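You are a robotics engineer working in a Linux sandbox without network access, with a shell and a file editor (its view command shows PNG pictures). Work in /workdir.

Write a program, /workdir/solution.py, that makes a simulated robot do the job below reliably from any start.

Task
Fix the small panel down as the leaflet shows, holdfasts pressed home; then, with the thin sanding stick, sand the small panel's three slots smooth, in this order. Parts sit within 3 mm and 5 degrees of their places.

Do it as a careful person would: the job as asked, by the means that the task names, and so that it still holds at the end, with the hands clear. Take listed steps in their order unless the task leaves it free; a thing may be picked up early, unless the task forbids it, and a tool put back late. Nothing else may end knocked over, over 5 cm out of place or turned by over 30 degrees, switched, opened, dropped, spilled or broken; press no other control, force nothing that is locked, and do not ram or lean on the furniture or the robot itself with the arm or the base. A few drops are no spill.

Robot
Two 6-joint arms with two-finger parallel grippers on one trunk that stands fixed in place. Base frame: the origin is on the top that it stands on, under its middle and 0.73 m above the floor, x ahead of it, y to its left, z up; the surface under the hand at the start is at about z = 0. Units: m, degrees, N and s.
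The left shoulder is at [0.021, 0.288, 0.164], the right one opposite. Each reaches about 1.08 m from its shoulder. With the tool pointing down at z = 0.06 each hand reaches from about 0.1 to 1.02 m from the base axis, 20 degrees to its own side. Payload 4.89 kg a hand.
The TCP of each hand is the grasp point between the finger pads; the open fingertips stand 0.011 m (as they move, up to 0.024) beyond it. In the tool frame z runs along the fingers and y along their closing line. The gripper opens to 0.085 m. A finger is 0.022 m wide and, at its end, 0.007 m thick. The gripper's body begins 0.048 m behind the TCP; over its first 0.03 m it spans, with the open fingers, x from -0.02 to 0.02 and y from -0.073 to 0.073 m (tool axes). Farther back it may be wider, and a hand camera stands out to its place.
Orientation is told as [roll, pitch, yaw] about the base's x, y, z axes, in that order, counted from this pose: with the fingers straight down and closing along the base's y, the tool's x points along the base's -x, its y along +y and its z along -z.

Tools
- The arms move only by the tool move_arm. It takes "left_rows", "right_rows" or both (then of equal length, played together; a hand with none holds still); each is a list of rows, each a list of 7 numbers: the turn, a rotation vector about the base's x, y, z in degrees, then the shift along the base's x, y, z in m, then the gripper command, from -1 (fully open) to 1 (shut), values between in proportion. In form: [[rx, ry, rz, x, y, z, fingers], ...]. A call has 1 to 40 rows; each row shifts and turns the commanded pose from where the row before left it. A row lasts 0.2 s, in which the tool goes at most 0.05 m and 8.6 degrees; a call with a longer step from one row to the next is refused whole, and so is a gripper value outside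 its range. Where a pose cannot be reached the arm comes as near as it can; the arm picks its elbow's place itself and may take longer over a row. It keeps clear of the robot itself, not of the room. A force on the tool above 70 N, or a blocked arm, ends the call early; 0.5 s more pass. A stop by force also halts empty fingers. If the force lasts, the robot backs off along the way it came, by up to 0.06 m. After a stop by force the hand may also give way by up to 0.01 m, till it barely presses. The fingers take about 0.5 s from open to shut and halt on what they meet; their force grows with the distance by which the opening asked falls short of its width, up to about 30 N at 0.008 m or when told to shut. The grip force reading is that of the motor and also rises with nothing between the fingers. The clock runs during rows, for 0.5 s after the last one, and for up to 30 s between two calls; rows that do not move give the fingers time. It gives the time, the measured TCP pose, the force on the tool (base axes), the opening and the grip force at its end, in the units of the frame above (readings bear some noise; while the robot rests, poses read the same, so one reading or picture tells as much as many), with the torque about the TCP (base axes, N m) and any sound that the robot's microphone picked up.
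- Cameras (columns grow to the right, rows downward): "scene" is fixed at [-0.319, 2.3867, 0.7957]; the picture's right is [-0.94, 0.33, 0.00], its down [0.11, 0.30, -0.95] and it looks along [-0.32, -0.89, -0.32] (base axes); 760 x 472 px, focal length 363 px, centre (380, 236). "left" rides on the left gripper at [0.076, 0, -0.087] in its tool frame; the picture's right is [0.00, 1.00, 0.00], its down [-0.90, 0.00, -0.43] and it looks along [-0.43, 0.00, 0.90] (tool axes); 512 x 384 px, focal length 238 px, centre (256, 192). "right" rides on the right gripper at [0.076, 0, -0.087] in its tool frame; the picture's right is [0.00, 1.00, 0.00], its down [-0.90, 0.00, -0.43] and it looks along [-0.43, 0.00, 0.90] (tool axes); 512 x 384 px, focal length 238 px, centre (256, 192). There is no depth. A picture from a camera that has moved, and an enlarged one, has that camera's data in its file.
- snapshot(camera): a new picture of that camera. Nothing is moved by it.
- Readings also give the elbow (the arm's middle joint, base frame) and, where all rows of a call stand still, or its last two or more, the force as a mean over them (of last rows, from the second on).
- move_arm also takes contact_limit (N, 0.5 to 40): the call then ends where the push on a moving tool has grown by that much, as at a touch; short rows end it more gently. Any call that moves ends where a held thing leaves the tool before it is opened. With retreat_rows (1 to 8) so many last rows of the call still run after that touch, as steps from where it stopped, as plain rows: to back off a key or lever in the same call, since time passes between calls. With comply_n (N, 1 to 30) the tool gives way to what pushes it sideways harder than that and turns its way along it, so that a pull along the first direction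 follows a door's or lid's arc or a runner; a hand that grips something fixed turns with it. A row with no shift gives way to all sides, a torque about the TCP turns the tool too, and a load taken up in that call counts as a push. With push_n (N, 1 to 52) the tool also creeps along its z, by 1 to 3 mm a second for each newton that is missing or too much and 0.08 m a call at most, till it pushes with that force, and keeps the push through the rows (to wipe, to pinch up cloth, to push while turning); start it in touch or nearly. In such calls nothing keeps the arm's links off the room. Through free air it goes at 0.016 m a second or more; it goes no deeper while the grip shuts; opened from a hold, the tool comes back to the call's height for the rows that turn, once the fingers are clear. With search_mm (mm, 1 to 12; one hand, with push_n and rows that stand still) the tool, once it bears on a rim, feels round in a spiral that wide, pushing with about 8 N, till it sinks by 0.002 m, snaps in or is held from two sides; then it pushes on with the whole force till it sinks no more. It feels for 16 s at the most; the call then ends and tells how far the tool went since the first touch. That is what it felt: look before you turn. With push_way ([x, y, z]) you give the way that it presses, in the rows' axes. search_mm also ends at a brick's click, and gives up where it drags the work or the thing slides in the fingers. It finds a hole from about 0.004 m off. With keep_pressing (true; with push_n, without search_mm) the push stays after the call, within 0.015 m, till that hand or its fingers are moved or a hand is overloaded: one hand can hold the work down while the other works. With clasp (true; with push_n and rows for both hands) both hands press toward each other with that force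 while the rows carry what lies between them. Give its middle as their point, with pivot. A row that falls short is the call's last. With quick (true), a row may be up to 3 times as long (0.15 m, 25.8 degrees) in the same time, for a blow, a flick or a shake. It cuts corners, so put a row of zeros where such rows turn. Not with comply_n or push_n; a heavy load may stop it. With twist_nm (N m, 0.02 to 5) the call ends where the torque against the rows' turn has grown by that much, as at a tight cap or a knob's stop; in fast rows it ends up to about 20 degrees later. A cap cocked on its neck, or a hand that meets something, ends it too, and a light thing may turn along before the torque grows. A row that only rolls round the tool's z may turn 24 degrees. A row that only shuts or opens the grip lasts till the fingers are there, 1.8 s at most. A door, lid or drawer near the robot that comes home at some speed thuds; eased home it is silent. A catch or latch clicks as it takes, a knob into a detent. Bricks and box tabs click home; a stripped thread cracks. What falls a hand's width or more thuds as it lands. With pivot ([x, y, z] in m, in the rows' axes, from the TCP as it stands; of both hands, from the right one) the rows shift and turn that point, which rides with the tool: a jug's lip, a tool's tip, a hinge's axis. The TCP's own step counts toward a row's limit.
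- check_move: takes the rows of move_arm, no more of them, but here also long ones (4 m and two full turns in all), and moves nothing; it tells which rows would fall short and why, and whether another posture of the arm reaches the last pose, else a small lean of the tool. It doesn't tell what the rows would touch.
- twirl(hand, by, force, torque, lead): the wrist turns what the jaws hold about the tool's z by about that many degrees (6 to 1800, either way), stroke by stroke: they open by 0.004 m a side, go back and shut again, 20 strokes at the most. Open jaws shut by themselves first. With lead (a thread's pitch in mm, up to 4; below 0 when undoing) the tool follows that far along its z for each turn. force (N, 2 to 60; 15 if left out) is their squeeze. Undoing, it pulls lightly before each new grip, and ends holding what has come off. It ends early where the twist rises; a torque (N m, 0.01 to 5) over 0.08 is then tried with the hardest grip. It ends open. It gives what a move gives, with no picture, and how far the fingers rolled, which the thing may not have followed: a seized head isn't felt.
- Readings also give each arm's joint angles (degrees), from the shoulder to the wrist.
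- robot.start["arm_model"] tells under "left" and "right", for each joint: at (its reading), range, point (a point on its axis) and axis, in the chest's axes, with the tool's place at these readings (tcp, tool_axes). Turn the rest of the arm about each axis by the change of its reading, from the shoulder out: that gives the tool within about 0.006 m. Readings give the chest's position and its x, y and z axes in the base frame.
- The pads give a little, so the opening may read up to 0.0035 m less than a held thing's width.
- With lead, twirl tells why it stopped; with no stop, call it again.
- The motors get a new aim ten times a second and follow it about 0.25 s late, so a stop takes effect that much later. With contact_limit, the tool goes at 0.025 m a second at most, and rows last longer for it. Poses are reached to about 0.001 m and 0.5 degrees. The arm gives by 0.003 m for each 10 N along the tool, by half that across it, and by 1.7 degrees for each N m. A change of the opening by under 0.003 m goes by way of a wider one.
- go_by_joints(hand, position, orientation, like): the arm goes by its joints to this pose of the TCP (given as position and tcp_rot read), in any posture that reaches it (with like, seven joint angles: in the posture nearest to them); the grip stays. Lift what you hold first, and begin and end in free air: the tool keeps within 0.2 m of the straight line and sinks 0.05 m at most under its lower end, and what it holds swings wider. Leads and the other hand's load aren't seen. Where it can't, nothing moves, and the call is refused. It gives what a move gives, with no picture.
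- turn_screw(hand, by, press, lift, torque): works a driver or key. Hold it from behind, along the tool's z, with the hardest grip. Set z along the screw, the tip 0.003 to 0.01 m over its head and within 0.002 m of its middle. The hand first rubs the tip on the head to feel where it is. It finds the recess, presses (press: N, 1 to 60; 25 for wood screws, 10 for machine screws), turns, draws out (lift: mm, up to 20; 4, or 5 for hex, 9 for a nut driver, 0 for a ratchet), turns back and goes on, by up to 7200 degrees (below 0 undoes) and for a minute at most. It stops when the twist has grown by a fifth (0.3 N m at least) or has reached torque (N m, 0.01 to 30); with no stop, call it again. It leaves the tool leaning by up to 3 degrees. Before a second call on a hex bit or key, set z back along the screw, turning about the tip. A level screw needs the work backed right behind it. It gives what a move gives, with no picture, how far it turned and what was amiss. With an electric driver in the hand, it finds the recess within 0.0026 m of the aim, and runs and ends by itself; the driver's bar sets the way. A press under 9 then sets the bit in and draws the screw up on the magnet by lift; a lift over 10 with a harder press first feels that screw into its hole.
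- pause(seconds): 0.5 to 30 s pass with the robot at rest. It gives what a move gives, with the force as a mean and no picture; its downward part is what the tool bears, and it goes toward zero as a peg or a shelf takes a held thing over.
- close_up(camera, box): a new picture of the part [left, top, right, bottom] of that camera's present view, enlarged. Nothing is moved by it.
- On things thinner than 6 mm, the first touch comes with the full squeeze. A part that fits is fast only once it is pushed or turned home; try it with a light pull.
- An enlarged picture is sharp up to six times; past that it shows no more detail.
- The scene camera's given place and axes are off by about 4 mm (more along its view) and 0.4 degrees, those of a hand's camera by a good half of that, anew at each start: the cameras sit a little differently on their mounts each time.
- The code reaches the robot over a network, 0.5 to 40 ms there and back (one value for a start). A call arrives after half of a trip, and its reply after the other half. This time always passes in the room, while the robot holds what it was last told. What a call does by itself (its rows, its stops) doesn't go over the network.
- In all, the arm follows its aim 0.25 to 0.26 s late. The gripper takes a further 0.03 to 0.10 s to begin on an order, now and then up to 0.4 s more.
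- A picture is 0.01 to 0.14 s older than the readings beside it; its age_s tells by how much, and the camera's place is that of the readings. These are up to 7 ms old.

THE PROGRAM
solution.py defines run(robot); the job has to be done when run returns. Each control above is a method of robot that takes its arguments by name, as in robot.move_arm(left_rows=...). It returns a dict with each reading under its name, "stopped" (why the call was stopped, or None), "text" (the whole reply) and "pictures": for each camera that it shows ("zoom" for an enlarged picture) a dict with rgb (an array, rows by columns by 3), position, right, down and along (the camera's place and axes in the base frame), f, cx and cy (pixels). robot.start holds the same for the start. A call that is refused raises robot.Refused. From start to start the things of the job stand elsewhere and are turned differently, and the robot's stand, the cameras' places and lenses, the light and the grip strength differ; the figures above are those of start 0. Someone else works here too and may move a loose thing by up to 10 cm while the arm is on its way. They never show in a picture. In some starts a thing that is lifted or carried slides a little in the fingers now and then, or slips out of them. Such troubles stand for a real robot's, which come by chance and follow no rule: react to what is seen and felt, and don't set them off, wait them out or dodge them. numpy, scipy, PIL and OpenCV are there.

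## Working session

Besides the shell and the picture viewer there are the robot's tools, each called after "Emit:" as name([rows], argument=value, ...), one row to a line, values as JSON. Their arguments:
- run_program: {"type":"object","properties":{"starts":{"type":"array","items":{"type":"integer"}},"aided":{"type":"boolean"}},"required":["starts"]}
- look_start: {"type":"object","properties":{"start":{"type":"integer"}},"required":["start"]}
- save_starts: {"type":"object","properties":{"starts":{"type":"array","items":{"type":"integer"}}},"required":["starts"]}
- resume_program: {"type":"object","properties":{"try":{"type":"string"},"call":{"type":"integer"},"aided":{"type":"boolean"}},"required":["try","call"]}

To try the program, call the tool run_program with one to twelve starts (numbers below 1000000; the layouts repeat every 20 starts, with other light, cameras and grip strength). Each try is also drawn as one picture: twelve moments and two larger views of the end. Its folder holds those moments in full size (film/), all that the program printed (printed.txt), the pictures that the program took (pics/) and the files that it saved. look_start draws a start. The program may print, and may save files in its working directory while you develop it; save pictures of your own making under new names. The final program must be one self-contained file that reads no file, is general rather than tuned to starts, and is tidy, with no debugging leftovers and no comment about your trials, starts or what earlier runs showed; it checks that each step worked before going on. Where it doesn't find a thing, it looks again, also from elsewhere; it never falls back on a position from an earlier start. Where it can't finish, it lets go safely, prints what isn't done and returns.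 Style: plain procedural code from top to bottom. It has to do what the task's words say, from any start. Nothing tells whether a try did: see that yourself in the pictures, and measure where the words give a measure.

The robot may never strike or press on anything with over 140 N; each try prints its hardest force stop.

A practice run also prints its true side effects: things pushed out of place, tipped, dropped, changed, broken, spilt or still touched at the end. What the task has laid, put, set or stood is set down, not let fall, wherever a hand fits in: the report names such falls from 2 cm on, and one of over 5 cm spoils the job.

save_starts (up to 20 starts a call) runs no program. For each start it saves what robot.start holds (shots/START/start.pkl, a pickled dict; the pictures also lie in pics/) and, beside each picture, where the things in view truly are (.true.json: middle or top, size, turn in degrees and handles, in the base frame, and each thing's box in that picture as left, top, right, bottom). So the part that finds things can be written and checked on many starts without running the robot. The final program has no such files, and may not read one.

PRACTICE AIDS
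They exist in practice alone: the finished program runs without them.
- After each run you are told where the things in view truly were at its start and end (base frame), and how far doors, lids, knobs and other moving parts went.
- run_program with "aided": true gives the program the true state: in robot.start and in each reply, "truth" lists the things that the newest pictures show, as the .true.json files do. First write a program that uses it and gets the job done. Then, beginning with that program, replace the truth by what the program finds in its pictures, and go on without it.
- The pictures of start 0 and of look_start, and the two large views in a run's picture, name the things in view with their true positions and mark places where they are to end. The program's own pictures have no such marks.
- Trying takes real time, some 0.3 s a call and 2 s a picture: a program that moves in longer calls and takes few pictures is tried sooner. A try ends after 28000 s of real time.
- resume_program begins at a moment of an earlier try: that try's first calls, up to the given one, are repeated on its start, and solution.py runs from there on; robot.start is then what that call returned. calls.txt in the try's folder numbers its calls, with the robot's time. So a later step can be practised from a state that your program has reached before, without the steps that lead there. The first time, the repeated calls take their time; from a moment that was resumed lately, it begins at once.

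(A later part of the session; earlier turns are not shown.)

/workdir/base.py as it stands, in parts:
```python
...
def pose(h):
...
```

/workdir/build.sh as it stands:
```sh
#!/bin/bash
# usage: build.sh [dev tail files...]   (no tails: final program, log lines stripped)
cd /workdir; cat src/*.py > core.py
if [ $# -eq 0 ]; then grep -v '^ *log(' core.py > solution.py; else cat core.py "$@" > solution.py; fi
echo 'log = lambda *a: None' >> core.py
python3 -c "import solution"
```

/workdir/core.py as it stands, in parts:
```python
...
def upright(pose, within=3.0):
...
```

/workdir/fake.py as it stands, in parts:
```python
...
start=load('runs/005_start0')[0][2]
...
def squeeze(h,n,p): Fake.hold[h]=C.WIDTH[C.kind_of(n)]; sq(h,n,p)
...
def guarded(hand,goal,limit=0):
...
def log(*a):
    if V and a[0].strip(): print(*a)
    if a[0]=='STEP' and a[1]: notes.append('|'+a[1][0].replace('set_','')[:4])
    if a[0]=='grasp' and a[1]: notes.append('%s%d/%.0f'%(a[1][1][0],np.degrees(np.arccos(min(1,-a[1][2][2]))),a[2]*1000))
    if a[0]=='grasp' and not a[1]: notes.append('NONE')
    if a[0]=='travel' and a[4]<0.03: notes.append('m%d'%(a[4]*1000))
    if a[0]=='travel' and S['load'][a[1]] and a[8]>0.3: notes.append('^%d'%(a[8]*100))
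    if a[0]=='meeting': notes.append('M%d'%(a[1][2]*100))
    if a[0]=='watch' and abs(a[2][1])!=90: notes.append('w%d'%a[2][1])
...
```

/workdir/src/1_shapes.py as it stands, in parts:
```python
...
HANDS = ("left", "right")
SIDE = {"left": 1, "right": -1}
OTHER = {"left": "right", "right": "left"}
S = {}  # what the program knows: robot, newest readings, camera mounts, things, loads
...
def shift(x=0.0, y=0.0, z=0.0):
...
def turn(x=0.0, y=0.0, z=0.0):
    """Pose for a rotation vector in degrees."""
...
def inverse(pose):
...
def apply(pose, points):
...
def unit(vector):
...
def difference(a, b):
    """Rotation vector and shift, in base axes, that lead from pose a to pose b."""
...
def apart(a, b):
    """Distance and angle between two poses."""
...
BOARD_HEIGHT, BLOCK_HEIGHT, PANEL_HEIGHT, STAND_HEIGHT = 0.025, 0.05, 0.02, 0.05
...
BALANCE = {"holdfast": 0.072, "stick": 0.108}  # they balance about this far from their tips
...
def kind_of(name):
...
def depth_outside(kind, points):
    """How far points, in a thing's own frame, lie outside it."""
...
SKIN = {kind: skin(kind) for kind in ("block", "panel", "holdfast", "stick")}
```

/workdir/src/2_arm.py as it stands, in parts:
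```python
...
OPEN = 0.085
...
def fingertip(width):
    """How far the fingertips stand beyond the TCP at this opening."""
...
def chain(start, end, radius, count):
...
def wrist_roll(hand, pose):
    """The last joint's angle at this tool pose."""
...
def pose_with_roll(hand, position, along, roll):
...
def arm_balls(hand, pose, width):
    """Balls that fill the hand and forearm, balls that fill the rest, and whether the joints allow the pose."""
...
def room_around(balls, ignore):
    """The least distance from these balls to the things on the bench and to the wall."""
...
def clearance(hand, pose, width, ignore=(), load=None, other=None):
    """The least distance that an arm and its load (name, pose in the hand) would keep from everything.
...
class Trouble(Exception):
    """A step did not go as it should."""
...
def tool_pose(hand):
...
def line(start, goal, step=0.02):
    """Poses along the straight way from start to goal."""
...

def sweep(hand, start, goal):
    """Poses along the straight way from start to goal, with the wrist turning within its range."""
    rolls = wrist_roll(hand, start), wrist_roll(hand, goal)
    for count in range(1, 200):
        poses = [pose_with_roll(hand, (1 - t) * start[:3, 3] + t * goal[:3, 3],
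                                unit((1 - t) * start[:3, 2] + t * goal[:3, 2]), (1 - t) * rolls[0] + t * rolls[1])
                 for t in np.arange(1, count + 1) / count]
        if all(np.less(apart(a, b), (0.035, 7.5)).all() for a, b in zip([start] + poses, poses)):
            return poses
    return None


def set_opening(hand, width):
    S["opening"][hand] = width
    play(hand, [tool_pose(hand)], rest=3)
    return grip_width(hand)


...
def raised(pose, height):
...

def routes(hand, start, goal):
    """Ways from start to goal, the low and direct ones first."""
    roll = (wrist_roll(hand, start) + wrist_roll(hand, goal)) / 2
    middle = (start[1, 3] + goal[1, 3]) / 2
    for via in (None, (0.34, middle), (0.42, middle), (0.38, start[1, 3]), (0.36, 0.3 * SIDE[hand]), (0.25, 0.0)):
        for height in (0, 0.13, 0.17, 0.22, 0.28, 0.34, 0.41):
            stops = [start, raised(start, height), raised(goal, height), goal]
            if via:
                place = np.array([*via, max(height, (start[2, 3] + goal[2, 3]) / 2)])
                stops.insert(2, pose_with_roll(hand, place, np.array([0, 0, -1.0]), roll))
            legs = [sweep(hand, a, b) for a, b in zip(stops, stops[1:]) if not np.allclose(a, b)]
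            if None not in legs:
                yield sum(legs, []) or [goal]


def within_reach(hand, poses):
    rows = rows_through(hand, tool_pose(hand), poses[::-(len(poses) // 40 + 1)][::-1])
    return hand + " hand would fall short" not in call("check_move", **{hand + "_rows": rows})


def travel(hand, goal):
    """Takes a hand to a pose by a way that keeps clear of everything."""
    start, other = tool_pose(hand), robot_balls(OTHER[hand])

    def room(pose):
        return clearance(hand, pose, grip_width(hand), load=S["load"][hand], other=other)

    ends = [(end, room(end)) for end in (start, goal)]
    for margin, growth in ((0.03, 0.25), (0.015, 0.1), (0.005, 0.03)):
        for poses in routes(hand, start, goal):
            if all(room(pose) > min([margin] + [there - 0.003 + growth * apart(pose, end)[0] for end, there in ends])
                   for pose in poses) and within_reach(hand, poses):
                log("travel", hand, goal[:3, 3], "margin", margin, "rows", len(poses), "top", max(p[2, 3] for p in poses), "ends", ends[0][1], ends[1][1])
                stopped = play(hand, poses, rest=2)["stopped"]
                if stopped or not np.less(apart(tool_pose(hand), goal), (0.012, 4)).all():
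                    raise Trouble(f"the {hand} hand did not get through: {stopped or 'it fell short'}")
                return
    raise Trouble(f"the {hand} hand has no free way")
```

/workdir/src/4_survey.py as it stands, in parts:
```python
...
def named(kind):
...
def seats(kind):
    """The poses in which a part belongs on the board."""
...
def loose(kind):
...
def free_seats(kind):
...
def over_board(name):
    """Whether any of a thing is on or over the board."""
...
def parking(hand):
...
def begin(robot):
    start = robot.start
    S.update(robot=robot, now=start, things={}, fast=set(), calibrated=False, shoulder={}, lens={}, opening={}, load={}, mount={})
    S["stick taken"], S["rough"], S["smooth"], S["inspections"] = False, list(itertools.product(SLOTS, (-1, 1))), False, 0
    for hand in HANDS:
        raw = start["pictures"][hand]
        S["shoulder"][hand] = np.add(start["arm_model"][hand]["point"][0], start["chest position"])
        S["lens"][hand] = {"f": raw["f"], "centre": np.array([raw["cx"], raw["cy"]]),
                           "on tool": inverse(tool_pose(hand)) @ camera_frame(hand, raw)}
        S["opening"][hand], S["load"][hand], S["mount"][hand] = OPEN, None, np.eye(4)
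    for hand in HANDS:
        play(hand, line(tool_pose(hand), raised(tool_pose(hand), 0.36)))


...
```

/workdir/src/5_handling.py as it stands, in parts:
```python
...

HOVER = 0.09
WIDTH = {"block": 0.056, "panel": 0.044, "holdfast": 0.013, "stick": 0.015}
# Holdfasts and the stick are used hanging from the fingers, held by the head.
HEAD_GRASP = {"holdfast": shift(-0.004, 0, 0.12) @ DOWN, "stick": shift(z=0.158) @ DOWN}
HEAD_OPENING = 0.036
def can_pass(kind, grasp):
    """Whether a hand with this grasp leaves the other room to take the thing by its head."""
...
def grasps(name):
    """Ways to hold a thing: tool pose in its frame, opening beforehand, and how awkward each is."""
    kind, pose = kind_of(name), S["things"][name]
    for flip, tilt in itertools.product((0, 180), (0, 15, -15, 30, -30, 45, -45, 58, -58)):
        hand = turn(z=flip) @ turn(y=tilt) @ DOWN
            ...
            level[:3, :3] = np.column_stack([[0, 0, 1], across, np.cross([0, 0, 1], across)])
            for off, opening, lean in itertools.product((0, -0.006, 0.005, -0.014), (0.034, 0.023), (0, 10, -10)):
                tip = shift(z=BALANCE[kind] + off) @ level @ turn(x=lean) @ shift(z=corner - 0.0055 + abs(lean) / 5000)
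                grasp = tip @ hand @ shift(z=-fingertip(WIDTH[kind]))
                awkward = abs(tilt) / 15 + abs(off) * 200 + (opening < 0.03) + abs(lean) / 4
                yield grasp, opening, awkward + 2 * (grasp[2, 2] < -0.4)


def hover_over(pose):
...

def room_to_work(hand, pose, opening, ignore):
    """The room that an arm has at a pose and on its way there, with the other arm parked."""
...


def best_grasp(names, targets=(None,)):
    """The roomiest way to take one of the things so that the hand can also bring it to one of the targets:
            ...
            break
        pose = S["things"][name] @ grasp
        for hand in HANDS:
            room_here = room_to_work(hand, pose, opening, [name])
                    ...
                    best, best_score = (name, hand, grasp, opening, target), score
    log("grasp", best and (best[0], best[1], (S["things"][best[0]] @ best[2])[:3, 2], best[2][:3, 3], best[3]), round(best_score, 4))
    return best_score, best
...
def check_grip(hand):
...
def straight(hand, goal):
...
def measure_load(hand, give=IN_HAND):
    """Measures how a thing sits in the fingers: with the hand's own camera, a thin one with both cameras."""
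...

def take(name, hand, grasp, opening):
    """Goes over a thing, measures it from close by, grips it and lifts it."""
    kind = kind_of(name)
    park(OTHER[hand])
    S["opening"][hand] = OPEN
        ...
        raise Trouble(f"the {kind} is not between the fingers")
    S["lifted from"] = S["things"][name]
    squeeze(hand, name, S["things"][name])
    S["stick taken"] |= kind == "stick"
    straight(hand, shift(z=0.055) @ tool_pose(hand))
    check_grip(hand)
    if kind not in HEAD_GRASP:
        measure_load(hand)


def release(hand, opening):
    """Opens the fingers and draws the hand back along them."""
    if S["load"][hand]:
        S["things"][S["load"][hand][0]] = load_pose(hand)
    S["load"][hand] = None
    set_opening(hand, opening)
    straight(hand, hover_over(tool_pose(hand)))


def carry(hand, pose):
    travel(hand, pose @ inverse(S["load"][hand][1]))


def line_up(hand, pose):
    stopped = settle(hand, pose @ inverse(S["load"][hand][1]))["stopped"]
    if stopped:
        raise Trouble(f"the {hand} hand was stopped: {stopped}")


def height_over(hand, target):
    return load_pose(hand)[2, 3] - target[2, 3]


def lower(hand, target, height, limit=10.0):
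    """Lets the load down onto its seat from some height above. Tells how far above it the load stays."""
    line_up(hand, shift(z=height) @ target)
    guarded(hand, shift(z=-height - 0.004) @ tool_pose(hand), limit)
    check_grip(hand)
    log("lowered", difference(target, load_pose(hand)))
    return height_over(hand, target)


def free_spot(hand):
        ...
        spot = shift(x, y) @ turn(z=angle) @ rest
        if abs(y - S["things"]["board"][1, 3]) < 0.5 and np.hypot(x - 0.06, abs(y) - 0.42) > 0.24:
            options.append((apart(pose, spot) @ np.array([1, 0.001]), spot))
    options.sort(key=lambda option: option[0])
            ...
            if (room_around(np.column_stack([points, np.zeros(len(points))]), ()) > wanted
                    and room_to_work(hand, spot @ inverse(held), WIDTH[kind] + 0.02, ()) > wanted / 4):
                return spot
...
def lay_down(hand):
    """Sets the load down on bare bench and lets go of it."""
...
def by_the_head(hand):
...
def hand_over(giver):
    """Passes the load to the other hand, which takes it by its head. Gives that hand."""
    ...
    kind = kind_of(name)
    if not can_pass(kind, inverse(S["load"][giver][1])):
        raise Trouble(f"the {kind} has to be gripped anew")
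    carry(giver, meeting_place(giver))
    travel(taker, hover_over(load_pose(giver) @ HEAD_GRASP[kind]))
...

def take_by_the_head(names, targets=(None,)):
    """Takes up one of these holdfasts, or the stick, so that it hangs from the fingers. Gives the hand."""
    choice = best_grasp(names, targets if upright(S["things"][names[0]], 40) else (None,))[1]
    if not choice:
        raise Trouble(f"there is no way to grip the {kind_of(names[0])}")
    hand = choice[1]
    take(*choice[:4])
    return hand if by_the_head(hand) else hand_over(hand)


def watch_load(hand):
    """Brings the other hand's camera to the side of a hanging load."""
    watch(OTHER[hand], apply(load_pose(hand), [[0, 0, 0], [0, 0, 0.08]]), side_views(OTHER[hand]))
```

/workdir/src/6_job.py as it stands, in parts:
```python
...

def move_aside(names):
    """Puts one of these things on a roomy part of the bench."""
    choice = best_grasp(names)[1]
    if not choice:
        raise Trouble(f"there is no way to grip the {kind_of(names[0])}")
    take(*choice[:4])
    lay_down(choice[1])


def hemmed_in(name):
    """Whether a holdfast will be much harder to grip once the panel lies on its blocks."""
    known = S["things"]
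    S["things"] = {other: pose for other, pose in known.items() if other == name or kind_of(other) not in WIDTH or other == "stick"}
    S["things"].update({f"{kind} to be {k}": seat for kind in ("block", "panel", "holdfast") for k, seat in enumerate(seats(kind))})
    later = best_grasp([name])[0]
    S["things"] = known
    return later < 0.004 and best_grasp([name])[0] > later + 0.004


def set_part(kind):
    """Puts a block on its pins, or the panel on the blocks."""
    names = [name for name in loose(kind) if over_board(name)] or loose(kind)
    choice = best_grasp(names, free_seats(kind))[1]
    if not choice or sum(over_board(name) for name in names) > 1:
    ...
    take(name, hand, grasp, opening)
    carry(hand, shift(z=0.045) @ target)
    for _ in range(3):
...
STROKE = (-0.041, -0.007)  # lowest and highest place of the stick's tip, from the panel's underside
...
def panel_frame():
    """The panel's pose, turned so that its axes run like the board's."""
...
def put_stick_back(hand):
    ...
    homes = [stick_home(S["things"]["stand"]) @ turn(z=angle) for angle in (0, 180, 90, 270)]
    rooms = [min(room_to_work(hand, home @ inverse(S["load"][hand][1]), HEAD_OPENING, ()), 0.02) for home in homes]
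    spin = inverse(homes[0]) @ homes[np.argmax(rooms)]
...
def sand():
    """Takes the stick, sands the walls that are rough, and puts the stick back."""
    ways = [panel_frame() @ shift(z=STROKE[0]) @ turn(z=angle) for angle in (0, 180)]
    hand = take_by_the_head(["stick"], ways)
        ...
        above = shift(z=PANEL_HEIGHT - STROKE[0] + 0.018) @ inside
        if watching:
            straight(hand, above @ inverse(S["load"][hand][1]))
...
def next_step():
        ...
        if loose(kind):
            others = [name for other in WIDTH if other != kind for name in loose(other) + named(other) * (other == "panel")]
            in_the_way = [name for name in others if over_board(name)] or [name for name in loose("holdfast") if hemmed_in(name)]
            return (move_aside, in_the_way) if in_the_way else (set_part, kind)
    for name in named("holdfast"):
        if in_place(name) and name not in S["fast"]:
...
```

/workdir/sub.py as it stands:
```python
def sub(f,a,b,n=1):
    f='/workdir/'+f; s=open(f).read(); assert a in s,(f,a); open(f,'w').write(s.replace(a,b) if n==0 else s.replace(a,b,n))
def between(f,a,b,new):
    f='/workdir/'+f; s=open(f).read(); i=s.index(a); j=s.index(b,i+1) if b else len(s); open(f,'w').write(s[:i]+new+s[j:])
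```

```bash
cd /workdir; python3 - <<'E'
from sub import *
# routes
between('src/2_arm.py','def sweep(hand','def set_opening','''def sweep(hand, start, goal):
    """Poses along the straight way from start to goal, with the wrist turning within its range."""
    rolls = wrist_roll(hand, start), wrist_roll(hand, goal)
    count = int(max(np.divide(apart(start, goal), (0.035, 7.5)).max(), abs(rolls[0] - rolls[1]) / 7.5)) + 1
    while count < 200:
        poses = [pose_with_roll(hand, (1 - t) * start[:3, 3] + t * goal[:3, 3],
                                unit((1 - t) * start[:3, 2] + t * goal[:3, 2]), (1 - t) * rolls[0] + t * rolls[1])
                 for t in np.arange(1, count + 1) / count]
        excess = max(np.divide(apart(a, b), (0.035, 7.5)).max() for a, b in zip([start] + poses, poses))
        if excess <= 1:
            return poses
        count = int(count * excess) + 1
    return None


''')
between('src/2_arm.py','def routes(hand','def within_reach','''def routes(hand, start, goal):
    """Ways from start to goal, the low and direct ones first. Near the trunk they may first lead outward."""
    roll = (wrist_roll(hand, start) + wrist_roll(hand, goal)) / 2
    middle = (start[1, 3] + goal[1, 3]) / 2
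    for out in (0, 0.07, 0.13) if min(start[0, 3], goal[0, 3]) < 0.3 else (0,):
        first, last = (shift(x=out * (end[0, 3] < 0.3)) @ end for end in (start, goal))
        for via in (None, (0.34, middle), (0.42, middle), (0.38, start[1, 3]), (0.36, 0.3 * SIDE[hand]), (0.25, 0.0)):
            for height in (0, 0.13, 0.16, 0.19, 0.22, 0.25, 0.28, 0.31, 0.35, 0.41):
                if 0 < height <= min(start[2, 3], goal[2, 3]):
                    continue
                stops = [start, first, raised(first, height), raised(last, height), last, goal]
                if via:
                    place = np.array([*via, max(height, (start[2, 3] + goal[2, 3]) / 2)])
                    stops.insert(3, pose_with_roll(hand, place, np.array([0, 0, -1.0]), roll))
                legs = [sweep(hand, a, b) for a, b in zip(stops, stops[1:]) if not np.allclose(a, b)]
                if None not in legs:
                    yield sum(legs, []) or [goal]


''')
f='src/5_handling.py'
sub(f,'''            for off, opening, lean in itertools.product((0, -0.006, 0.005, -0.014), (0.034, 0.023), (0, 10, -10)):''',
'''            on_bench = apply(pose, SKIN[kind])[:, 2].max() < 0.028
            offsets = (0, -0.006, 0.005, -0.014) + (-0.03, -0.045, -0.06) * int(on_bench and abs(tilt) <= 30)
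            for off, opening, lean in itertools.product(offsets, (0.034, 0.023), (0, 10, -10)):''')
sub(f,'''                grasp = tip @ hand @ shift(z=-fingertip(WIDTH[kind]))
                awkward = abs(tilt) / 15 + abs(off) * 200 + (opening < 0.03) + abs(lean) / 4
                yield grasp, opening, awkward + 2 * (grasp[2, 2] < -0.4)
''','''                awkward = abs(tilt) / 15 + min(abs(off) * 200, 5.5) + (opening < 0.03) + abs(lean) / 4
                yield tip @ hand @ shift(z=-fingertip(WIDTH[kind])), opening, awkward


def off_balance(kind, grasp):
    """Whether a grasp is only good for sliding a thing, since it would swing down if lifted."""
    return kind in BALANCE and apply(grasp, (0, 0, 0.024))[2] < BALANCE[kind] - 0.024
''')
between(f,'def room_to_work','def best_grasp','''def room_to_work(hand, name, pose, grasp, opening):
    """The room that an arm has to grip a thing of this pose, to get there and to lift it, with the other arm parked."""
    other = np.vstack(arm_balls(OTHER[hand], parking(OTHER[hand]), OPEN)[:2])
    room, there = np.inf, pose @ grasp
    for tool, load in ((there, None), (there @ shift(z=-HOVER / 3), None), (hover_over(there), None),
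                       (shift(z=LIFT) @ there, (name, inverse(grasp)))):
        if room > 0:
            room = min(room, clearance(hand, tool, opening, [name], load, other))
    return room


''')
sub(f,'HOVER = 0.09\n','HOVER, LIFT = 0.09, 0.055\n')
between(f,'''        pose = S["things"][name] @ grasp
        for hand in HANDS:''','    log("grasp"','''        kind, pose = kind_of(name), S["things"][name] @ grasp
        awkward += 2 * sum(np.less(apart(pose, failed), (0.012, 12)).all() for failed in S["failed grips"])
        for hand in HANDS:
            room_here = room_to_work(hand, name, S["things"][name], grasp, opening)
            for target in targets if room_here > 0.003 else ():
                room = room_here if target is None else min(room_here, room_to_work(hand, name, target, grasp, opening))
                reach = np.linalg.norm(pose[:3, 3] - S["shoulder"][hand])
                strain = abs(wrist_roll(hand, pose)) / 1e5 + reach / 400 + max(reach - 0.68, 0) / 16
                regrip = kind in HEAD_GRASP and abs(grasp[2, 2]) < 0.9 and not can_pass(kind, grasp)
                score = min(room, 0.02) - 0.004 * (awkward + 2 * regrip) - strain
                if room > 0.003 and score > best_score:
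                    best, best_score = (name, hand, grasp, opening, target), score
''')
sub(f,'''def take(name, hand, grasp, opening):
    """Goes over a thing, measures it from close by, grips it and lifts it."""
    kind = kind_of(name)
''','''def grip(name, hand, grasp, opening):
    """Goes over a thing, measures it from close by and grips it."""
    kind = kind_of(name)
    S["failed grips"].append(S["things"][name] @ grasp)  # until it has worked
''')
between(f,'''    S["lifted from"] =''','def release','''    squeeze(hand, name, S["things"][name])
    S["failed grips"].pop()
    S["stick taken"] |= kind == "stick"


def within_bounds(x, y):
    """Whether a place is on the bench and in easy reach."""
    return 0.19 < x < 0.6 and abs(y - S["things"]["board"][1, 3]) < 0.52 and np.hypot(x - 0.06, abs(y) - 0.42) > 0.24


def slide_clear(hand):
    """Slides a gripped thing over the bench to where there is more room round its middle, and lets go."""
    (name, held), start = S["load"][hand], shift(z=0.0015) @ tool_pose(hand)

    def room(tool):
        points = apply(tool @ held, SKIN[kind_of(name)])
        return min(3 * room_around(np.column_stack([points, np.zeros(len(points))]), ()), clearance(hand, tool, 0.03))

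    options = []
    for distance, bearing, angle in itertools.product((0.02, 0.04, 0.07, 0.1), np.arange(12) * np.pi / 6, (0, -25, 25)):
        goal = shift(*start[:3, 3] + [distance * np.cos(bearing), distance * np.sin(bearing), 0]) @ turn(z=angle) @ shift(*-start[:3, 3]) @ start
        middle = apply(goal @ held, (0, 0, BALANCE[kind_of(name)]))
        if within_bounds(*middle[:2]):
            headroom = room_around(chain(middle, middle + [0, 0, 0.25], np.linspace(0, 0.06, 6), 6), ())
            options.append((min(headroom, 0.05) - distance / 6 - abs(angle) / 5000, goal))
    least = min(room(start) - 0.001, 0.01)
    for _, goal in sorted(options, key=lambda option: -option[0]):
        if all(room(tool) > least for tool in line(start, goal, 0.005)):
            log("slide", difference(start, goal))
            guarded(hand, goal, 4.0)
            guarded(hand, shift(z=-0.0015) @ tool_pose(hand), 4.0)
            break
    release(hand, 0.025)


def take(names, targets=(None,)):
    """Lifts one of these things, in a grip that serves for one of the targets. Gives hand, opening and target."""
    for _ in range(3):
        choice = best_grasp(names, targets)[1]
        if not choice:
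            break
        name, hand, grasp, opening, target = choice
        grip(name, hand, grasp, opening)
        if off_balance(kind_of(name), grasp):
            slide_clear(hand)
            continue
        straight(hand, shift(z=LIFT) @ tool_pose(hand))
        check_grip(hand)
        if kind_of(name) not in HEAD_GRASP:
            measure_load(hand)
        return hand, opening, target
    raise Trouble(f"there is no way to grip the {kind_of(names[0])}")


''')
sub(f,'''        if abs(y - S["things"]["board"][1, 3]) < 0.5 and np.hypot(x - 0.06, abs(y) - 0.42) > 0.24:
''','''        if within_bounds(x, y):
''')
sub(f,'room_to_work(hand, spot @ inverse(held), WIDTH[kind] + 0.02, ())','room_to_work(hand, name, spot, inverse(held), WIDTH[kind] + 0.02)')
sub(f,'''    if not can_pass(kind, inverse(S["load"][giver][1])):
        raise Trouble(f"the {kind} has to be gripped anew")
''','')
between(f,'def take_by_the_head','def watch_load','''def take_by_the_head(names, targets=(None,)):
    """Takes up one of these holdfasts, or the stick, so that it hangs from the fingers. Gives the hand."""
    for _ in range(2):
        hand = take(names, targets if upright(S["things"][names[0]], 40) else (None,))[0]
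        name, held = S["load"][hand]
        if by_the_head(hand):
            return hand
        if can_pass(kind_of(name), inverse(held)):
            return hand_over(hand)
        lay_down(hand)
    raise Trouble(f"the {kind_of(names[0])} cannot be passed from hand to hand")


''')
f='src/6_job.py'
between(f,'def move_aside','def set_part','''def move_aside(names):
    """Puts one of these things on a roomy part of the bench."""
    lay_down(take(names)[0])


def in_the_way(name, kind):
    """Whether a thing lies where a part of this kind has to come down."""
    points = apply(S["things"][name], SKIN[kind_of(name)])
    return over_board(name) and any(depth_outside(kind, apply(inverse(seat), points) * [1, 1, 0]).min() < 0.012
                                    for seat in free_seats(kind))


def hemmed_in(name, least):
    """Whether a holdfast that can be gripped now will be much harder to grip once the panel lies on its blocks."""
    known = S["things"]
    S["things"] = {other: pose for other, pose in known.items() if other in (name, "stick") or kind_of(other) not in WIDTH}
    S["things"].update({f"{kind} to be {k}": seat for kind in ("block", "panel", "holdfast") for k, seat in enumerate(seats(kind))})
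    later = best_grasp([name])[0]
    S["things"] = known
    return later < 0.004 and best_grasp([name])[0] > max(later + 0.004, least)


''')
between(f,'''    choice = best_grasp(names, free_seats(kind))[1]''','''    carry(hand, shift(z=0.045)''','''    if sum(over_board(name) for name in names) > 1 or not best_grasp(names, free_seats(kind))[1]:
        return move_aside(names)
    hand, opening, target = take(names, free_seats(kind))
    name = S["load"][hand][0]
''')
between(f,'''            others = [name for other in WIDTH''','''    for name in named("holdfast"):''','''            others = [name for other in WIDTH if other != kind for name in (named if other == "panel" else loose)(other)]
            first = ([name for name in others if in_the_way(name, kind)]
                     or [name for name in loose("holdfast") if hemmed_in(name, 0.004 if kind == "block" else -1)])
            return (move_aside, first) if first else (set_part, kind)
''')
sub(f,'''room_to_work(hand, home @ inverse(S["load"][hand][1]), HEAD_OPENING, ())''','''room_to_work(hand, "stick", home, inverse(S["load"][hand][1]), HEAD_OPENING)''')
between(f,'''    ways = [panel_frame() @ shift(z=STROKE[0])''','''        if watching:''','''    ways = [panel_frame() @ shift(z=PANEL_HEIGHT + 0.018) @ turn(z=angle) for angle in (0, 180)]
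    hand = take_by_the_head(["stick"], ways)
    grasp = inverse(S["load"][hand][1])
    way = max(ways, key=lambda pose: min(room_to_work(hand, "stick", pose, grasp, 0.015), 0.03) - abs(wrist_roll(hand, pose @ grasp)) / 1e5)
    watching = False
    for slot in sorted({slot for slot, _ in S["rough"]}, key=lambda slot: SIDE[hand] * slot):
        above = shift(*(slot * panel_frame()[:3, 1])) @ way
        inside = shift(z=STROKE[0] - PANEL_HEIGHT - 0.018) @ above
''')
sub('src/4_survey.py','''    S["stick taken"], S["rough"]''','''    S["failed grips"] = []
    S["stick taken"], S["rough"]''')
sub('fake.py',"    if a[0]=='meeting'","    if a[0] in('slide','lay down'): notes.append(a[0].upper())\n    if a[0]=='meeting'")
sub('fake.py',"    if a[0]=='grasp' and a[1]:","    if a[0]=='grasp' and sys._getframe(2).f_code.co_name!='take': return\n    if a[0]=='grasp' and a[1]:")
sub('fake.py',"a[8]>0.3:","a[8]>0.315:")
E
./build.sh dev/keep.py dev/rec.py; (timeout 560 python3 fake.py 0 1 2 3 4 5 6 7 8 9  > o1.txt 2>&1 &  timeout 560 python3 fake.py 10 11 12 13 14 15 16 17 18 19 > o2.txt 2>&1; wait); cat o1.txt o2.txt
```

```text
0 |part r0/18 |part r0/19 |part l14/15 |hold r0/19 M8 P19 |hold l0/1 M10 m15 P19 |sand r0/19 |insp OK 22s
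1 |part r0/14 m15 |part r0/19 |part l15/15 |hold l1/18 M10 P19 |hold r14/15 M8 P19 |sand r0/19 |insp OK 39s
2 |part r0/19 m15 |part r29/-4 |part l0/17 m5 |hold r30/7 M10 P19 |hold r15/-6 M8 P19 |sand r0/19 |insp OK 53s
3 |part r0/19 |part NONE TROUBLE there is no way to grip the block in set_part move_aside take 8s
4 |move r0/10 LAY DOWN |move r0/13 LAY DOWN |part r0/13 |part r15/16 |part l0/18 m15 |hold r0/19 M8 P19 |hold r1/19 M8 P19 |sand r0/18 |insp OK 25s
5 |part r0/19 m15 |part r45/5 m15 |part l0/19 |hold r0/3 M8 P19 |hold r1/1 M8 P19 |sand r0/19 |insp OK 73s
6 |part r14/17 |part r15/16 |part l0/19 |hold r0/15 M8 m15 P19 |hold r0/13 M8 P19 |sand r0/19 |insp OK 17s
7 |move r0/8 LAY DOWN |part l0/19 |part r14/17 |part l0/19 |hold r0/19 M8 m15 P19 |hold r0/18 M8 P19 |sand r0/18 |insp OK 14s
8 |move r3/6 LAY DOWN |part l0/19 |part r30/8 |part l0/11 m5 |hold r0/19 M8 P19 |hold r28/-14 SLIDE r1/18 m15 M8 P19 |sand r0/18 |insp OK 58s
9 |part r0/19 |part r0/19 |part l15/15 |hold r0/18 M8 P19 |hold r0/3 M8 P19 |sand r0/19 |insp OK 17s
10 |part r0/19 m15 |part r15/17 |part l0/19 |hold r0/18 M8 P19 |hold r0/18 M8 P19 |sand r0/19 |insp OK 27s
11 |part r0/19 |part r0/19 |move r9/-6 LAY DOWN |part l0/18 m15 |hold r0/14 M10 P19 |hold r12/11 M8 P19 |sand r0/19 |insp OK 34s
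12 |part r0/18 |move r56/-4 LAY DOWN |part l0/19 |hold r0/19 M8 P19 |hold r0/15 M8 P19 |sand r0/18 |insp OK 20s
13 |part r0/14 |part r0/19 |part l0/18 |hold r0/19 M8 P19 |hold r0/18 M8 P19 |sand r0/19 |insp OK 12s
14 |part r15/10 |part r0/19 |part l0/10 m15 |hold r15/10 M8 P19 |hold r1/-4 M8 P19 |sand r0/19 |insp OK 52s
15 |move l0/10 LAY DOWN |part r0/19 |part NONE TROUBLE there is no way to grip the block in set_part move_aside take 19s
16 |part r0/17 |part r0/14 |part l0/19 |hold r0/19 M8 P19 |hold l0/18 M13 P19 |sand r0/19 |insp w75 OK 12s
17 |part r0/19 m15 |part r15/17 |part l0/19 |hold l0/18 M13 P19 |hold r0/16 M10 P19 |sand r0/19 |insp OK 30s
18 |part r0/19 |part r14/17 |part l0/19 |hold r0/19 M8 P19 |hold r14/-6 M8 P19 |sand r0/18 |insp OK 34s
19 |part r0/19 |part NONE TROUBLE there is no way to grip the block in set_part move_aside take 6s
```

```bash
cd /workdir; python3 - <<'E'
from sub import *
between('src/2_arm.py','def routes(hand','def within_reach','''def way_out(pose, is_free):
    """A pose close by that can be reached from this one, and from which the hand can rise."""
    for distance, rise, bearing in [(0, 0, 0), *itertools.product((0.04, 0.08, 0.13), (0.03, 0.005), (0, 1, -1, 2, -2))]:
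        out = shift(distance * np.cos(bearing * np.pi / 4), distance * np.sin(bearing * np.pi / 4), rise) @ pose
        if is_free(line(pose, out) + line(out, raised(out, 0.24), 0.03)):
            return out
    return pose


def routes(hand, start, goal, is_free):
    """Ways from start to goal, the low and direct ones first."""
    roll = (wrist_roll(hand, start) + wrist_roll(hand, goal)) / 2
    middle = (start[1, 3] + goal[1, 3]) / 2
    first, last = way_out(start, is_free), way_out(goal, is_free)
    for via in (None, (0.34, middle), (0.42, middle), (0.38, start[1, 3]), (0.36, 0.3 * SIDE[hand]), (0.25, 0.0)):
        for height in (0, 0.1, 0.13, 0.16, 0.19, 0.22, 0.25, 0.28, 0.31, 0.35, 0.41):
            if 0 < height <= min(start[2, 3], goal[2, 3]):
                continue
            stops = [start, first, raised(first, height), raised(last, height), last, goal]
            if via:
                place = np.array([*via, max(height, (start[2, 3] + goal[2, 3]) / 2)])
                stops.insert(3, pose_with_roll(hand, place, np.array([0, 0, -1.0]), roll))
            legs = [sweep(hand, a, b) for a, b in zip(stops, stops[1:]) if not np.allclose(a, b)]
            if None not in legs:
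                yield sum(legs, []) or [goal]


''')
between('src/2_arm.py','''    ends = [(end, room(end))''','''                log("travel"''','''    def is_free(poses):
        """Near the two ends, the way need not be roomier than they are."""
        return all(room(pose) > min([margin] + [there - 0.003 + growth * apart(pose, end)[0] for end, there in ends]) for pose in poses)

    ends = [(end, room(end)) for end in (start, goal)]
    for margin, growth in ((0.03, 0.25), (0.015, 0.1), (0.005, 0.03)):
        for poses in routes(hand, start, goal, is_free):
            if is_free(poses) and within_reach(hand, poses):
''')
f='src/5_handling.py'
sub(f,'HOVER, LIFT = 0.09, 0.055\n','HOVER = 0.09\nLIFT = {"block": 0.026, "panel": 0.026, "holdfast": 0.035, "stick": 0.055}\n')
sub(f,'(shift(z=LIFT) @ there,','(shift(z=LIFT[kind_of(name)]) @ there,')
sub(f,'shift(z=LIFT) @ tool_pose','shift(z=LIFT[kind_of(name)]) @ tool_pose')
E
./build.sh dev/keep.py dev/rec.py; (timeout 560 python3 fake.py 0 1 2 3 4 5 6 7 8 9  > o1.txt 2>&1 &  timeout 560 python3 fake.py 10 11 12 13 14 15 16 17 18 19 > o2.txt 2>&1; wait); cat o1.txt o2.txt
```

```text
0 |part r0/11 |part r0/2 |part l14/7 |hold r0/19 M8 P19 |hold l0/1 M10 m15 P19 |sand r0/19 |insp OK 54s
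1 |part r0/11 |part r0/11 |part l15/15 |hold l1/18 M10 P19 |hold r14/15 M8 P19 |sand r0/19 |insp OK 40s
2 |part r0/11 |part r29/7 |part l0/17 |hold r15/3 M8 P19 |hold r15/-6 M8 P19 |sand r0/19 |insp OK 60s
3 |part r44/6 m15 |part NONE TROUBLE there is no way to grip the block in set_part move_aside take 16s
4 |move r0/10 LAY DOWN |move r0/13 LAY DOWN |part r0/11 |part r14/9 |part l0/17 |hold r0/19 M8 P19 |hold r1/19 M8 P19 |sand r0/18 |insp OK 26s
5 |part r0/11 |part r58/9 LAY DOWN |part r0/10 |part l0/19 |hold r0/3 M8 P19 |hold r1/1 M8 P19 |sand r0/19 |insp OK 72s
6 |part r0/11 |part r14/9 |part l0/19 |hold r0/15 M8 m15 P19 |hold r0/2 M8 P19 |sand r0/19 |insp OK 47s
7 |move r0/8 LAY DOWN |part r0/11 |part l0/9 |part l0/19 |hold r0/19 M8 P19 |hold r0/18 M8 P19 |sand r0/18 |insp OK 43s
8 |move r3/6 LAY DOWN |part l0/6 |part r30/4 |part l0/10 |hold r0/19 M8 P19 |hold r13/-20 SLIDE r1/18 M8 P19 |sand r0/18 |insp OK 96s
9 |part r0/11 |part r0/11 |part l15/15 |hold r0/18 M8 P19 |hold r0/3 M8 P19 |sand r0/19 |insp OK 32s
10 |part r15/9 |part NONE TROUBLE there is no way to grip the block in set_part move_aside take 22s
11 |part r0/11 |part r0/11 |move r9/-6 LAY DOWN |part l0/18 |hold r0/14 M10 P19 |hold r12/11 M8 P19 |sand r0/19 |insp OK 49s
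12 |part r0/10 |move r56/-4 LAY DOWN |part l0/19 |hold r0/19 M8 P19 |hold r0/15 M8 P19 |sand r0/18 |insp OK 32s
13 |part r0/11 |part r0/11 |part l0/18 |hold r0/19 M8 P19 |hold r0/18 M8 P19 |sand r0/19 |insp OK 20s
14 |part r15/8 |part r0/11 |part l0/13 |hold r15/10 M8 P19 |hold r1/-4 M8 P19 |sand r0/19 |insp OK 58s
15 |move l0/10 LAY DOWN |part r0/11 |part r57/-4 |part l0/19 |hold r0/19 M8 P19 |hold r0/19 M8 P19 |sand r0/18 |insp OK 27s
16 |part r0/11 |part r0/11 |part l0/19 |hold r0/19 M8 P19 |hold l0/18 M13 P19 |sand r0/19 |insp w75 OK 28s
17 |part r0/11 |part r15/9 |part l0/19 |hold l0/18 M13 P19 |hold r0/16 M10 P19 |sand r0/19 |insp OK 33s
18 |part r0/11 |part r0/10 |part l0/19 |hold r0/19 M8 P19 |hold r14/-6 M8 P19 |sand r0/18 |insp OK 54s
19 |part r0/11 |part r57/4 |part l0/18 |hold r0/18 M8 P19 |hold l0/10 M8 P19 |sand r0/19 |insp OK 30s
```

```bash
cd /workdir; python3 - <<'E'
from sub import *
f='src/5_handling.py'
sub(f,'clearance(hand, tool, opening, [name], load, other))','clearance(hand, tool, opening, S["things"] if load else [name], load, other))')
E
./build.sh dev/keep.py dev/rec.py; (timeout 560 python3 fake.py 0 1 2 3 4 5 6 7 8 9  > o1.txt 2>&1 &  timeout 560 python3 fake.py 10 11 12 13 14 15 16 17 18 19 > o2.txt 2>&1; wait); cat o1.txt o2.txt
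```

```text
0 |part r0/18 |part r0/19 |part l14/15 |hold r0/19 M8 P19 |hold l0/1 M10 m15 P19 |sand r0/19 |insp OK 23s
1 |part r0/14 |part r0/19 |part l15/15 |hold l1/18 M10 P19 |hold r14/15 M8 P19 |sand r0/19 |insp OK 16s
2 |part r0/19 |part r29/13 |part l0/17 |hold r30/11 M10 P19 |hold r15/-6 M8 P19 |sand r0/19 |insp OK 32s
3 |part r0/19 |part r29/6 |part l0/19 |hold r5/19 M8 P19 |hold r0/19 M8 P19 |sand r0/18 |insp OK 11s
4 |move r0/10 LAY DOWN |move r0/13 LAY DOWN |part r0/13 |part r15/16 |part l0/17 |hold r0/19 M8 P19 |hold r1/19 M8 P19 |sand r0/18 |insp OK 22s
5 |part r0/19 |part r45/5 |part l0/19 |hold r0/3 M8 P19 |hold r1/1 M8 P19 |sand r0/19 |insp OK 44s
6 |part r14/17 |part r15/16 |part l0/19 |hold r0/15 M8 m15 P19 |hold r14/14 LAY DOWN r0/19 M8 P19 |sand r0/19 |insp OK 13s
7 |move r0/8 LAY DOWN |part l0/19 |part r14/17 |part l0/19 |hold r0/19 M8 P19 |hold r0/18 M8 P19 |sand r0/18 |insp OK 14s
8 |move r3/6 LAY DOWN |part l0/19 |part r30/8 |part l0/10 |hold r0/19 M8 P19 |hold r28/-14 SLIDE r1/18 m15 M8 P19 |sand r0/18 |insp OK 57s
9 |part r0/19 |part r0/19 |part l15/15 |hold r0/18 M8 P19 |hold r0/3 M8 P19 |sand r0/19 |insp OK 20s
10 |part r0/19 |part r15/17 |part l0/19 |hold r0/18 M8 P19 |hold r0/18 M8 P19 |sand r0/19 |insp OK 10s
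11 |part r0/19 |part r0/19 |move r9/-6 LAY DOWN |part l0/18 |hold r0/14 M10 P19 |hold r12/11 M8 P19 |sand r0/19 |insp OK 27s
12 |part r0/18 |move r56/-4 LAY DOWN |part l0/19 |hold r0/19 M8 P19 |hold r0/15 M8 P19 |sand r0/18 |insp OK 18s
13 |part r0/14 |part r0/19 |part l0/18 |hold r0/19 M8 P19 |hold r0/18 M8 P19 |sand r0/19 |insp OK 12s
14 |part r15/10 |part r0/19 |part l0/13 |hold r15/10 M8 P19 |hold r1/-4 M8 P19 |sand r0/19 |insp OK 51s
15 |part r0/19 |part r57/-4 |move l0/10 LAY DOWN |part l0/19 |hold r0/19 M8 P19 |hold r0/19 M8 P19 |sand r0/18 |insp OK 17s
16 |part r0/17 |part r0/14 |part l0/19 |hold r0/19 M8 P19 |hold l0/18 M13 P19 |sand r0/19 |insp w75 OK 14s
17 |part r0/19 |part r15/17 |part l0/19 |hold l0/18 M13 P19 |hold r0/16 M10 P19 |sand r0/19 |insp OK 10s
18 |part r0/19 |part r14/17 |part l0/19 |hold r0/19 M8 P19 |hold r14/-6 M8 P19 |sand r0/18 |insp OK 33s
19 |part r0/19 |part r57/6 |part l0/18 |hold r0/18 M8 P19 |hold l0/10 M8 P19 |sand r0/19 |insp OK 17s
```

Emit:
run_program(starts=[1,2,4], aided=true)

```text
start 1: the program ran to its end; ended at 759 s after 409 calls; force stops 0; side effects: none; picture: runs/017_start1/film.png
truly, at the start (base frame, m): bearer block middle [0.241, -0.136, 0.032], turned 98.0 degrees; bearer block middle [0.281, -0.227, 0.032], turned -93.0 degrees; small panel middle [0.283, 0.454, 0.01], turned 125.0 degrees; holdfast middle [0.496, 0.004, 0.009], turned -149.0 degrees; holdfast middle [0.312, -0.355, 0.009], turned 17.0 degrees; thin sanding stick middle [0.493, -0.142, 0.108], turned 82.0 degrees; tool stand middle [0.504, -0.218, 0.025], turned -72.0 degrees; leaflet middle [0.664, 0.137, 0.133], turned -90.0 degrees
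truly, at the end (base frame, m): bearer block middle [0.315, -0.012, 0.057], turned -90.0 degrees; bearer block middle [0.315, 0.206, 0.057], turned 90.0 degrees; small panel middle [0.316, 0.098, 0.085], turned 90.0 degrees; holdfast middle [0.394, -0.002, 0.067], turned -91.0 degrees; holdfast middle [0.394, 0.196, 0.067], turned -90.0 degrees; thin sanding stick middle [0.492, -0.142, 0.108], turned 57.0 degrees
The panel is fixed down, its slots are smooth and the stick is back in its stand.

start 2: the program ran to its end; ended at 1216 s after 709 calls; force stops 0; side effects: none; picture: runs/017_start2/film.png
truly, at the start (base frame, m): bearer block middle [0.267, -0.115, 0.032], turned -92.0 degrees; bearer block middle [0.142, -0.259, 0.032], turned 112.0 degrees; small panel middle [0.3, 0.469, 0.01], turned 84.0 degrees; holdfast middle [0.473, -0.366, 0.009], turned 50.0 degrees; holdfast middle [0.576, -0.288, 0.009], turned -150.0 degrees; thin sanding stick middle [0.475, -0.152, 0.108], turned -131.0 degrees; leaflet middle [0.579, 0.191, 0.133], turned -83.0 degrees; tool stand middle [0.49, -0.226, 0.025], turned -70.0 degrees; leaflet middle [0.644, -0.725, 0.133], turned -90.0 degrees
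truly, at the end (base frame, m): bearer block middle [0.315, 0.206, 0.057], turned 90.0 degrees; bearer block middle [0.315, -0.012, 0.057], turned -90.0 degrees; small panel middle [0.316, 0.098, 0.085], turned -90.0 degrees; holdfast middle [0.394, 0.196, 0.067], turned -89.0 degrees; holdfast middle [0.394, -0.002, 0.067], turned -89.0 degrees; thin sanding stick middle [0.475, -0.152, 0.108], turned -25.0 degrees
Trying again, because the holdfast does not go into its hole.
Trying again, because the holdfast is not between the fingers.
Trying again, because the holdfast does not go into its hole.
The panel is fixed down, its slots are smooth and the stick is back in its stand.

start 4: the program ran to its end; ended at 1264 s after 736 calls; force stops 0; side effects: none; picture: runs/017_start4/film.png
truly, at the start (base frame, m): bearer block middle [0.169, -0.223, 0.032], turned 87.0 degrees; bearer block middle [0.24, -0.318, 0.032], turned -94.0 degrees; small panel middle [0.299, 0.369, 0.01], turned -12.0 degrees; holdfast middle [0.38, -0.146, 0.034], turned 10.0 degrees; holdfast middle [0.376, -0.432, 0.009], turned 5.0 degrees; thin sanding stick middle [0.556, -0.254, 0.108], turned 38.0 degrees; leaflet middle [0.65, 0.027, 0.133], turned -86.0 degrees; leaflet middle [0.644, -0.825, 0.133], turned -90.0 degrees; tool stand middle [0.511, -0.316, 0.025], turned -117.0 degrees
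truly, at the end (base frame, m): bearer block middle [0.315, -0.112, 0.057], turned -90.0 degrees; bearer block middle [0.315, 0.106, 0.057], turned 90.0 degrees; small panel middle [0.316, -0.002, 0.085], turned -90.0 degrees; holdfast middle [0.394, 0.096, 0.067], turned -89.0 degrees; holdfast middle [0.394, -0.102, 0.067], turned -90.0 degrees; thin sanding stick middle [0.555, -0.253, 0.108], turned -107.0 degrees; tool stand middle [0.511, -0.315, 0.025], turned -116.0 degrees
Trying again, because the stick does not go into its stand.
Trying again, because the fingers touched something on their way to the stick.
Trying again, because the fingers touched something on their way to the stick.
The panel is fixed down, its slots are smooth and the stick is back in its stand.
```

```bash
cd /workdir; cat > lv.sh <<'E'
#!/bin/bash
# lv.sh run_start from [to] [all]: log view without plain moves
f=$(ls -d /workdir/runs/$1* | head -1)/dev.txt
awk -F'[][]' -v a=$2 -v b=${3:-99999} '{if ($0 ~ /^\[[0-9]+\]/) n=$2} n>=a && n<=b' $f | if [ -z "$4" ]; then grep -v "guess\|\] travel\|confirm\|\] things" | grep -v "^.[0-9]*.  *\(left\|right\) [0-9]* {.*} .*w [0-9.]* *$"; else cat; fi | sed 's/array//g;s/np.float64//g;s/; the commanded pose[^'"'"']*//;s/the force on the tool changed by as much as was asked/contact/;s/  */ /g;s/[()]//g' | cut -c1-220
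E
ls -l --time-style=full-iso runs/017*/solution.py runs/017*/film.png | awk '{print $7,$9}'; grep -h "TROUBLE\|STEP\|fibres" runs/017_start2/dev.txt runs/017_start4/dev.txt | cut -c1-150; ./lv.sh 017_start1 290 | cut -c1-170
```

```text
00:00:00.000000000 runs/017_start1/film.png
18:08:18.569240484 runs/017_start1/solution.py
00:00:00.000000000 runs/017_start2/film.png
18:08:18.620410922 runs/017_start2/solution.py
00:00:00.000000000 runs/017_start4/film.png
18:08:18.485733176 runs/017_start4/solution.py
[49] STEP ('set_part', ('block',))
[75] STEP ('set_part', ('block',))
[105] STEP ('set_part', ('panel',))
[137] STEP ('set_holdfast', ())
[229] STEP ('set_holdfast', ())
[310] TROUBLE the holdfast does not go into its hole
[343] STEP ('set_holdfast', ())
[359] TROUBLE the holdfast is not between the fingers
[386] STEP ('set_holdfast', ())
[474] TROUBLE the holdfast does not go into its hole
[509] STEP ('set_holdfast', ())
[588] STEP ('sand', ())
[691] STEP ('inspect', ())
[699] fibres -1 {-0.066: np.float64(0.0), 0.0: np.float64(0.0), 0.066: np.float64(0.0)}
[707] fibres 1 {-0.066: np.float64(0.0), 0.0: np.float64(0.0), 0.066: np.float64(0.0)}
[707] STEP None
[49] STEP ('move_aside', (['holdfast'],))
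[72] STEP ('move_aside', (['holdfast'],))
[93] STEP ('move_aside', (['holdfast'],))
[117] STEP ('move_aside', (['holdfast'],))
[138] STEP ('move_aside', (['holdfast'],))
[162] STEP ('set_part', ('block',))
[191] STEP ('set_part', ('block',))
[221] STEP ('set_part', ('panel',))
[248] STEP ('set_holdfast', ())
[324] STEP ('set_holdfast', ())
[403] STEP ('sand', ())
[542] TROUBLE the stick does not go into its stand
[577] STEP ('sand', ())
[589] TROUBLE the fingers touched something on their way to the stick
[618] STEP ('sand', ())
[630] TROUBLE the fingers touched something on their way to the stick
[659] STEP ('sand', ())
[718] STEP ('inspect', ())
[726] fibres -1 {-0.066: np.float64(0.0), 0.0: np.float64(0.0), 0.066: np.float64(0.0)}
[734] fibres 1 {-0.066: np.float64(0.0), 0.0: np.float64(0.0), 0.066: np.float64(0.0)}
[734] STEP None
[292] check stick 0.77 [-0.4831, 0.1273, 2.6253], [ 0.0002, -0.0011, -0.0007]
[300] before closing 0.75
[304] watch left 0.38, 90, 55
[308] in hand stick 0.56 [ 0.2521, 0.7415, -0.5622], [-0.0008, 0.0007, -0.0096]
[316] rubbed 0.066 -1 0.0057 [0.51, 0.04, 0.01]
[317] rubbed 0.066 -1 0.006 [0.54, -0.03, 0.01]
[318] rubbed 0.066 -1 0.0058 [0.49, 0.03, 0.01]
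[321] rubbed 0.066 1 0.0069 [-0.45, -0.04, 0.0]
[322] rubbed 0.066 1 0.0071 [-0.56, 0.03, -0.01]
[323] rubbed 0.066 1 0.0073 [-0.49, 0.02, -0.03]
[328] in hand stick 0.58 [-0.1205, 0.2578, 1.8729], [-0.0003, -0.0002, -0.0012]
[336] rubbed 0.0 -1 0.0061 [0.5, 0.02, 0.02]
[337] rubbed 0.0 -1 0.0061 [0.49, -0.02, 0.01]
[338] rubbed 0.0 -1 0.006 [0.55, -0.01, 0.02]
[341] rubbed 0.0 1 0.007 [-0.5, 0.03, 0.0]
[342] rubbed 0.0 1 0.0072 [-0.5, 0.05, -0.02]
[343] rubbed 0.0 1 0.0072 [-0.51, 0.04, -0.02]
[348] in hand stick 0.7 [0.2363, 0.0869, 2.7943], [-0.0001, 0.0001, -0.0006]
[356] rubbed -0.066 -1 0.0059 [0.5, 0.04, 0.01]
[357] rubbed -0.066 -1 0.0064 [0.5, -0.01, -0.01]
[358] rubbed -0.066 -1 0.0062 [0.53, 0.03, -0.01]
[361] rubbed -0.066 1 0.0069 [-0.45, -0.02, -0.01]
[362] rubbed -0.066 1 0.0068 [-0.48, 0.04, -0.02]
[363] rubbed -0.066 1 0.007 [-0.46, 0.03, -0.02]
[369] watch left 0.3, 90, 55
[373] check stand 0.5 [0.0009, 0.0005, 0.8339], [ 0.0004, -0.0019, -0. ]
[375] in hand stick 0.7 [-0.2376, -0.0565, -7.2795], [0.0003, 0.0003, 0.0003]
[381] in hand stick 0.74 [ 0.1857, -0.0563, -3.1811], [ 0.0003, -0.0002, -0.0065]
[386] right 13 {'contact_limit': 4.0} [ 0.4896 -0.1428 0.2231] F [0.1 0.5 0.3] w 0.0152 ["stopped in row 4 right hand: contact's line, as far along as the tool got"]
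[386] lowered [0.0159, 0.3173, 0.0247], [-0.0012, 0.0001, 0.0395]
[387] right 4 {'push_n': 8, 'search_mm': 4} [ 0.4896 -0.1419 0.1798] F [2.3 1.6 8.6] w 0.0152 ['the right tool went since the first touch: [-0.0009, 0.0007, -0.0015]']
[387] searched [-0.0533, -0.4859, 0.1187], [ 0.0013, 0.0008, -0.0038]
[391] check stick 0.84 [-0.1463, -0.0934, 5.2635], [ 0.0006, 0.0009, -0.0001]
[391] STEP 'inspect', 
[393] watch left 0.3, 90, 35
[396] check panel 0.89 [0.0007, 0.0003, 0.0996], [0.0014, 0.0022, 0. ]
[399] fibres -1 {-0.066: 0.0, 0.0: 0.0, 0.066: 0.0}
[401] watch right 0.3, -90, 35
[404] check panel 0.79 [-0.0027, 0.0002, 0.1042], [-0.0003, -0.0006, 0. ]
[407] fibres 1 {-0.066: 0.0, 0.0: 0.0, 0.066: 0.0}
[407] STEP None
```

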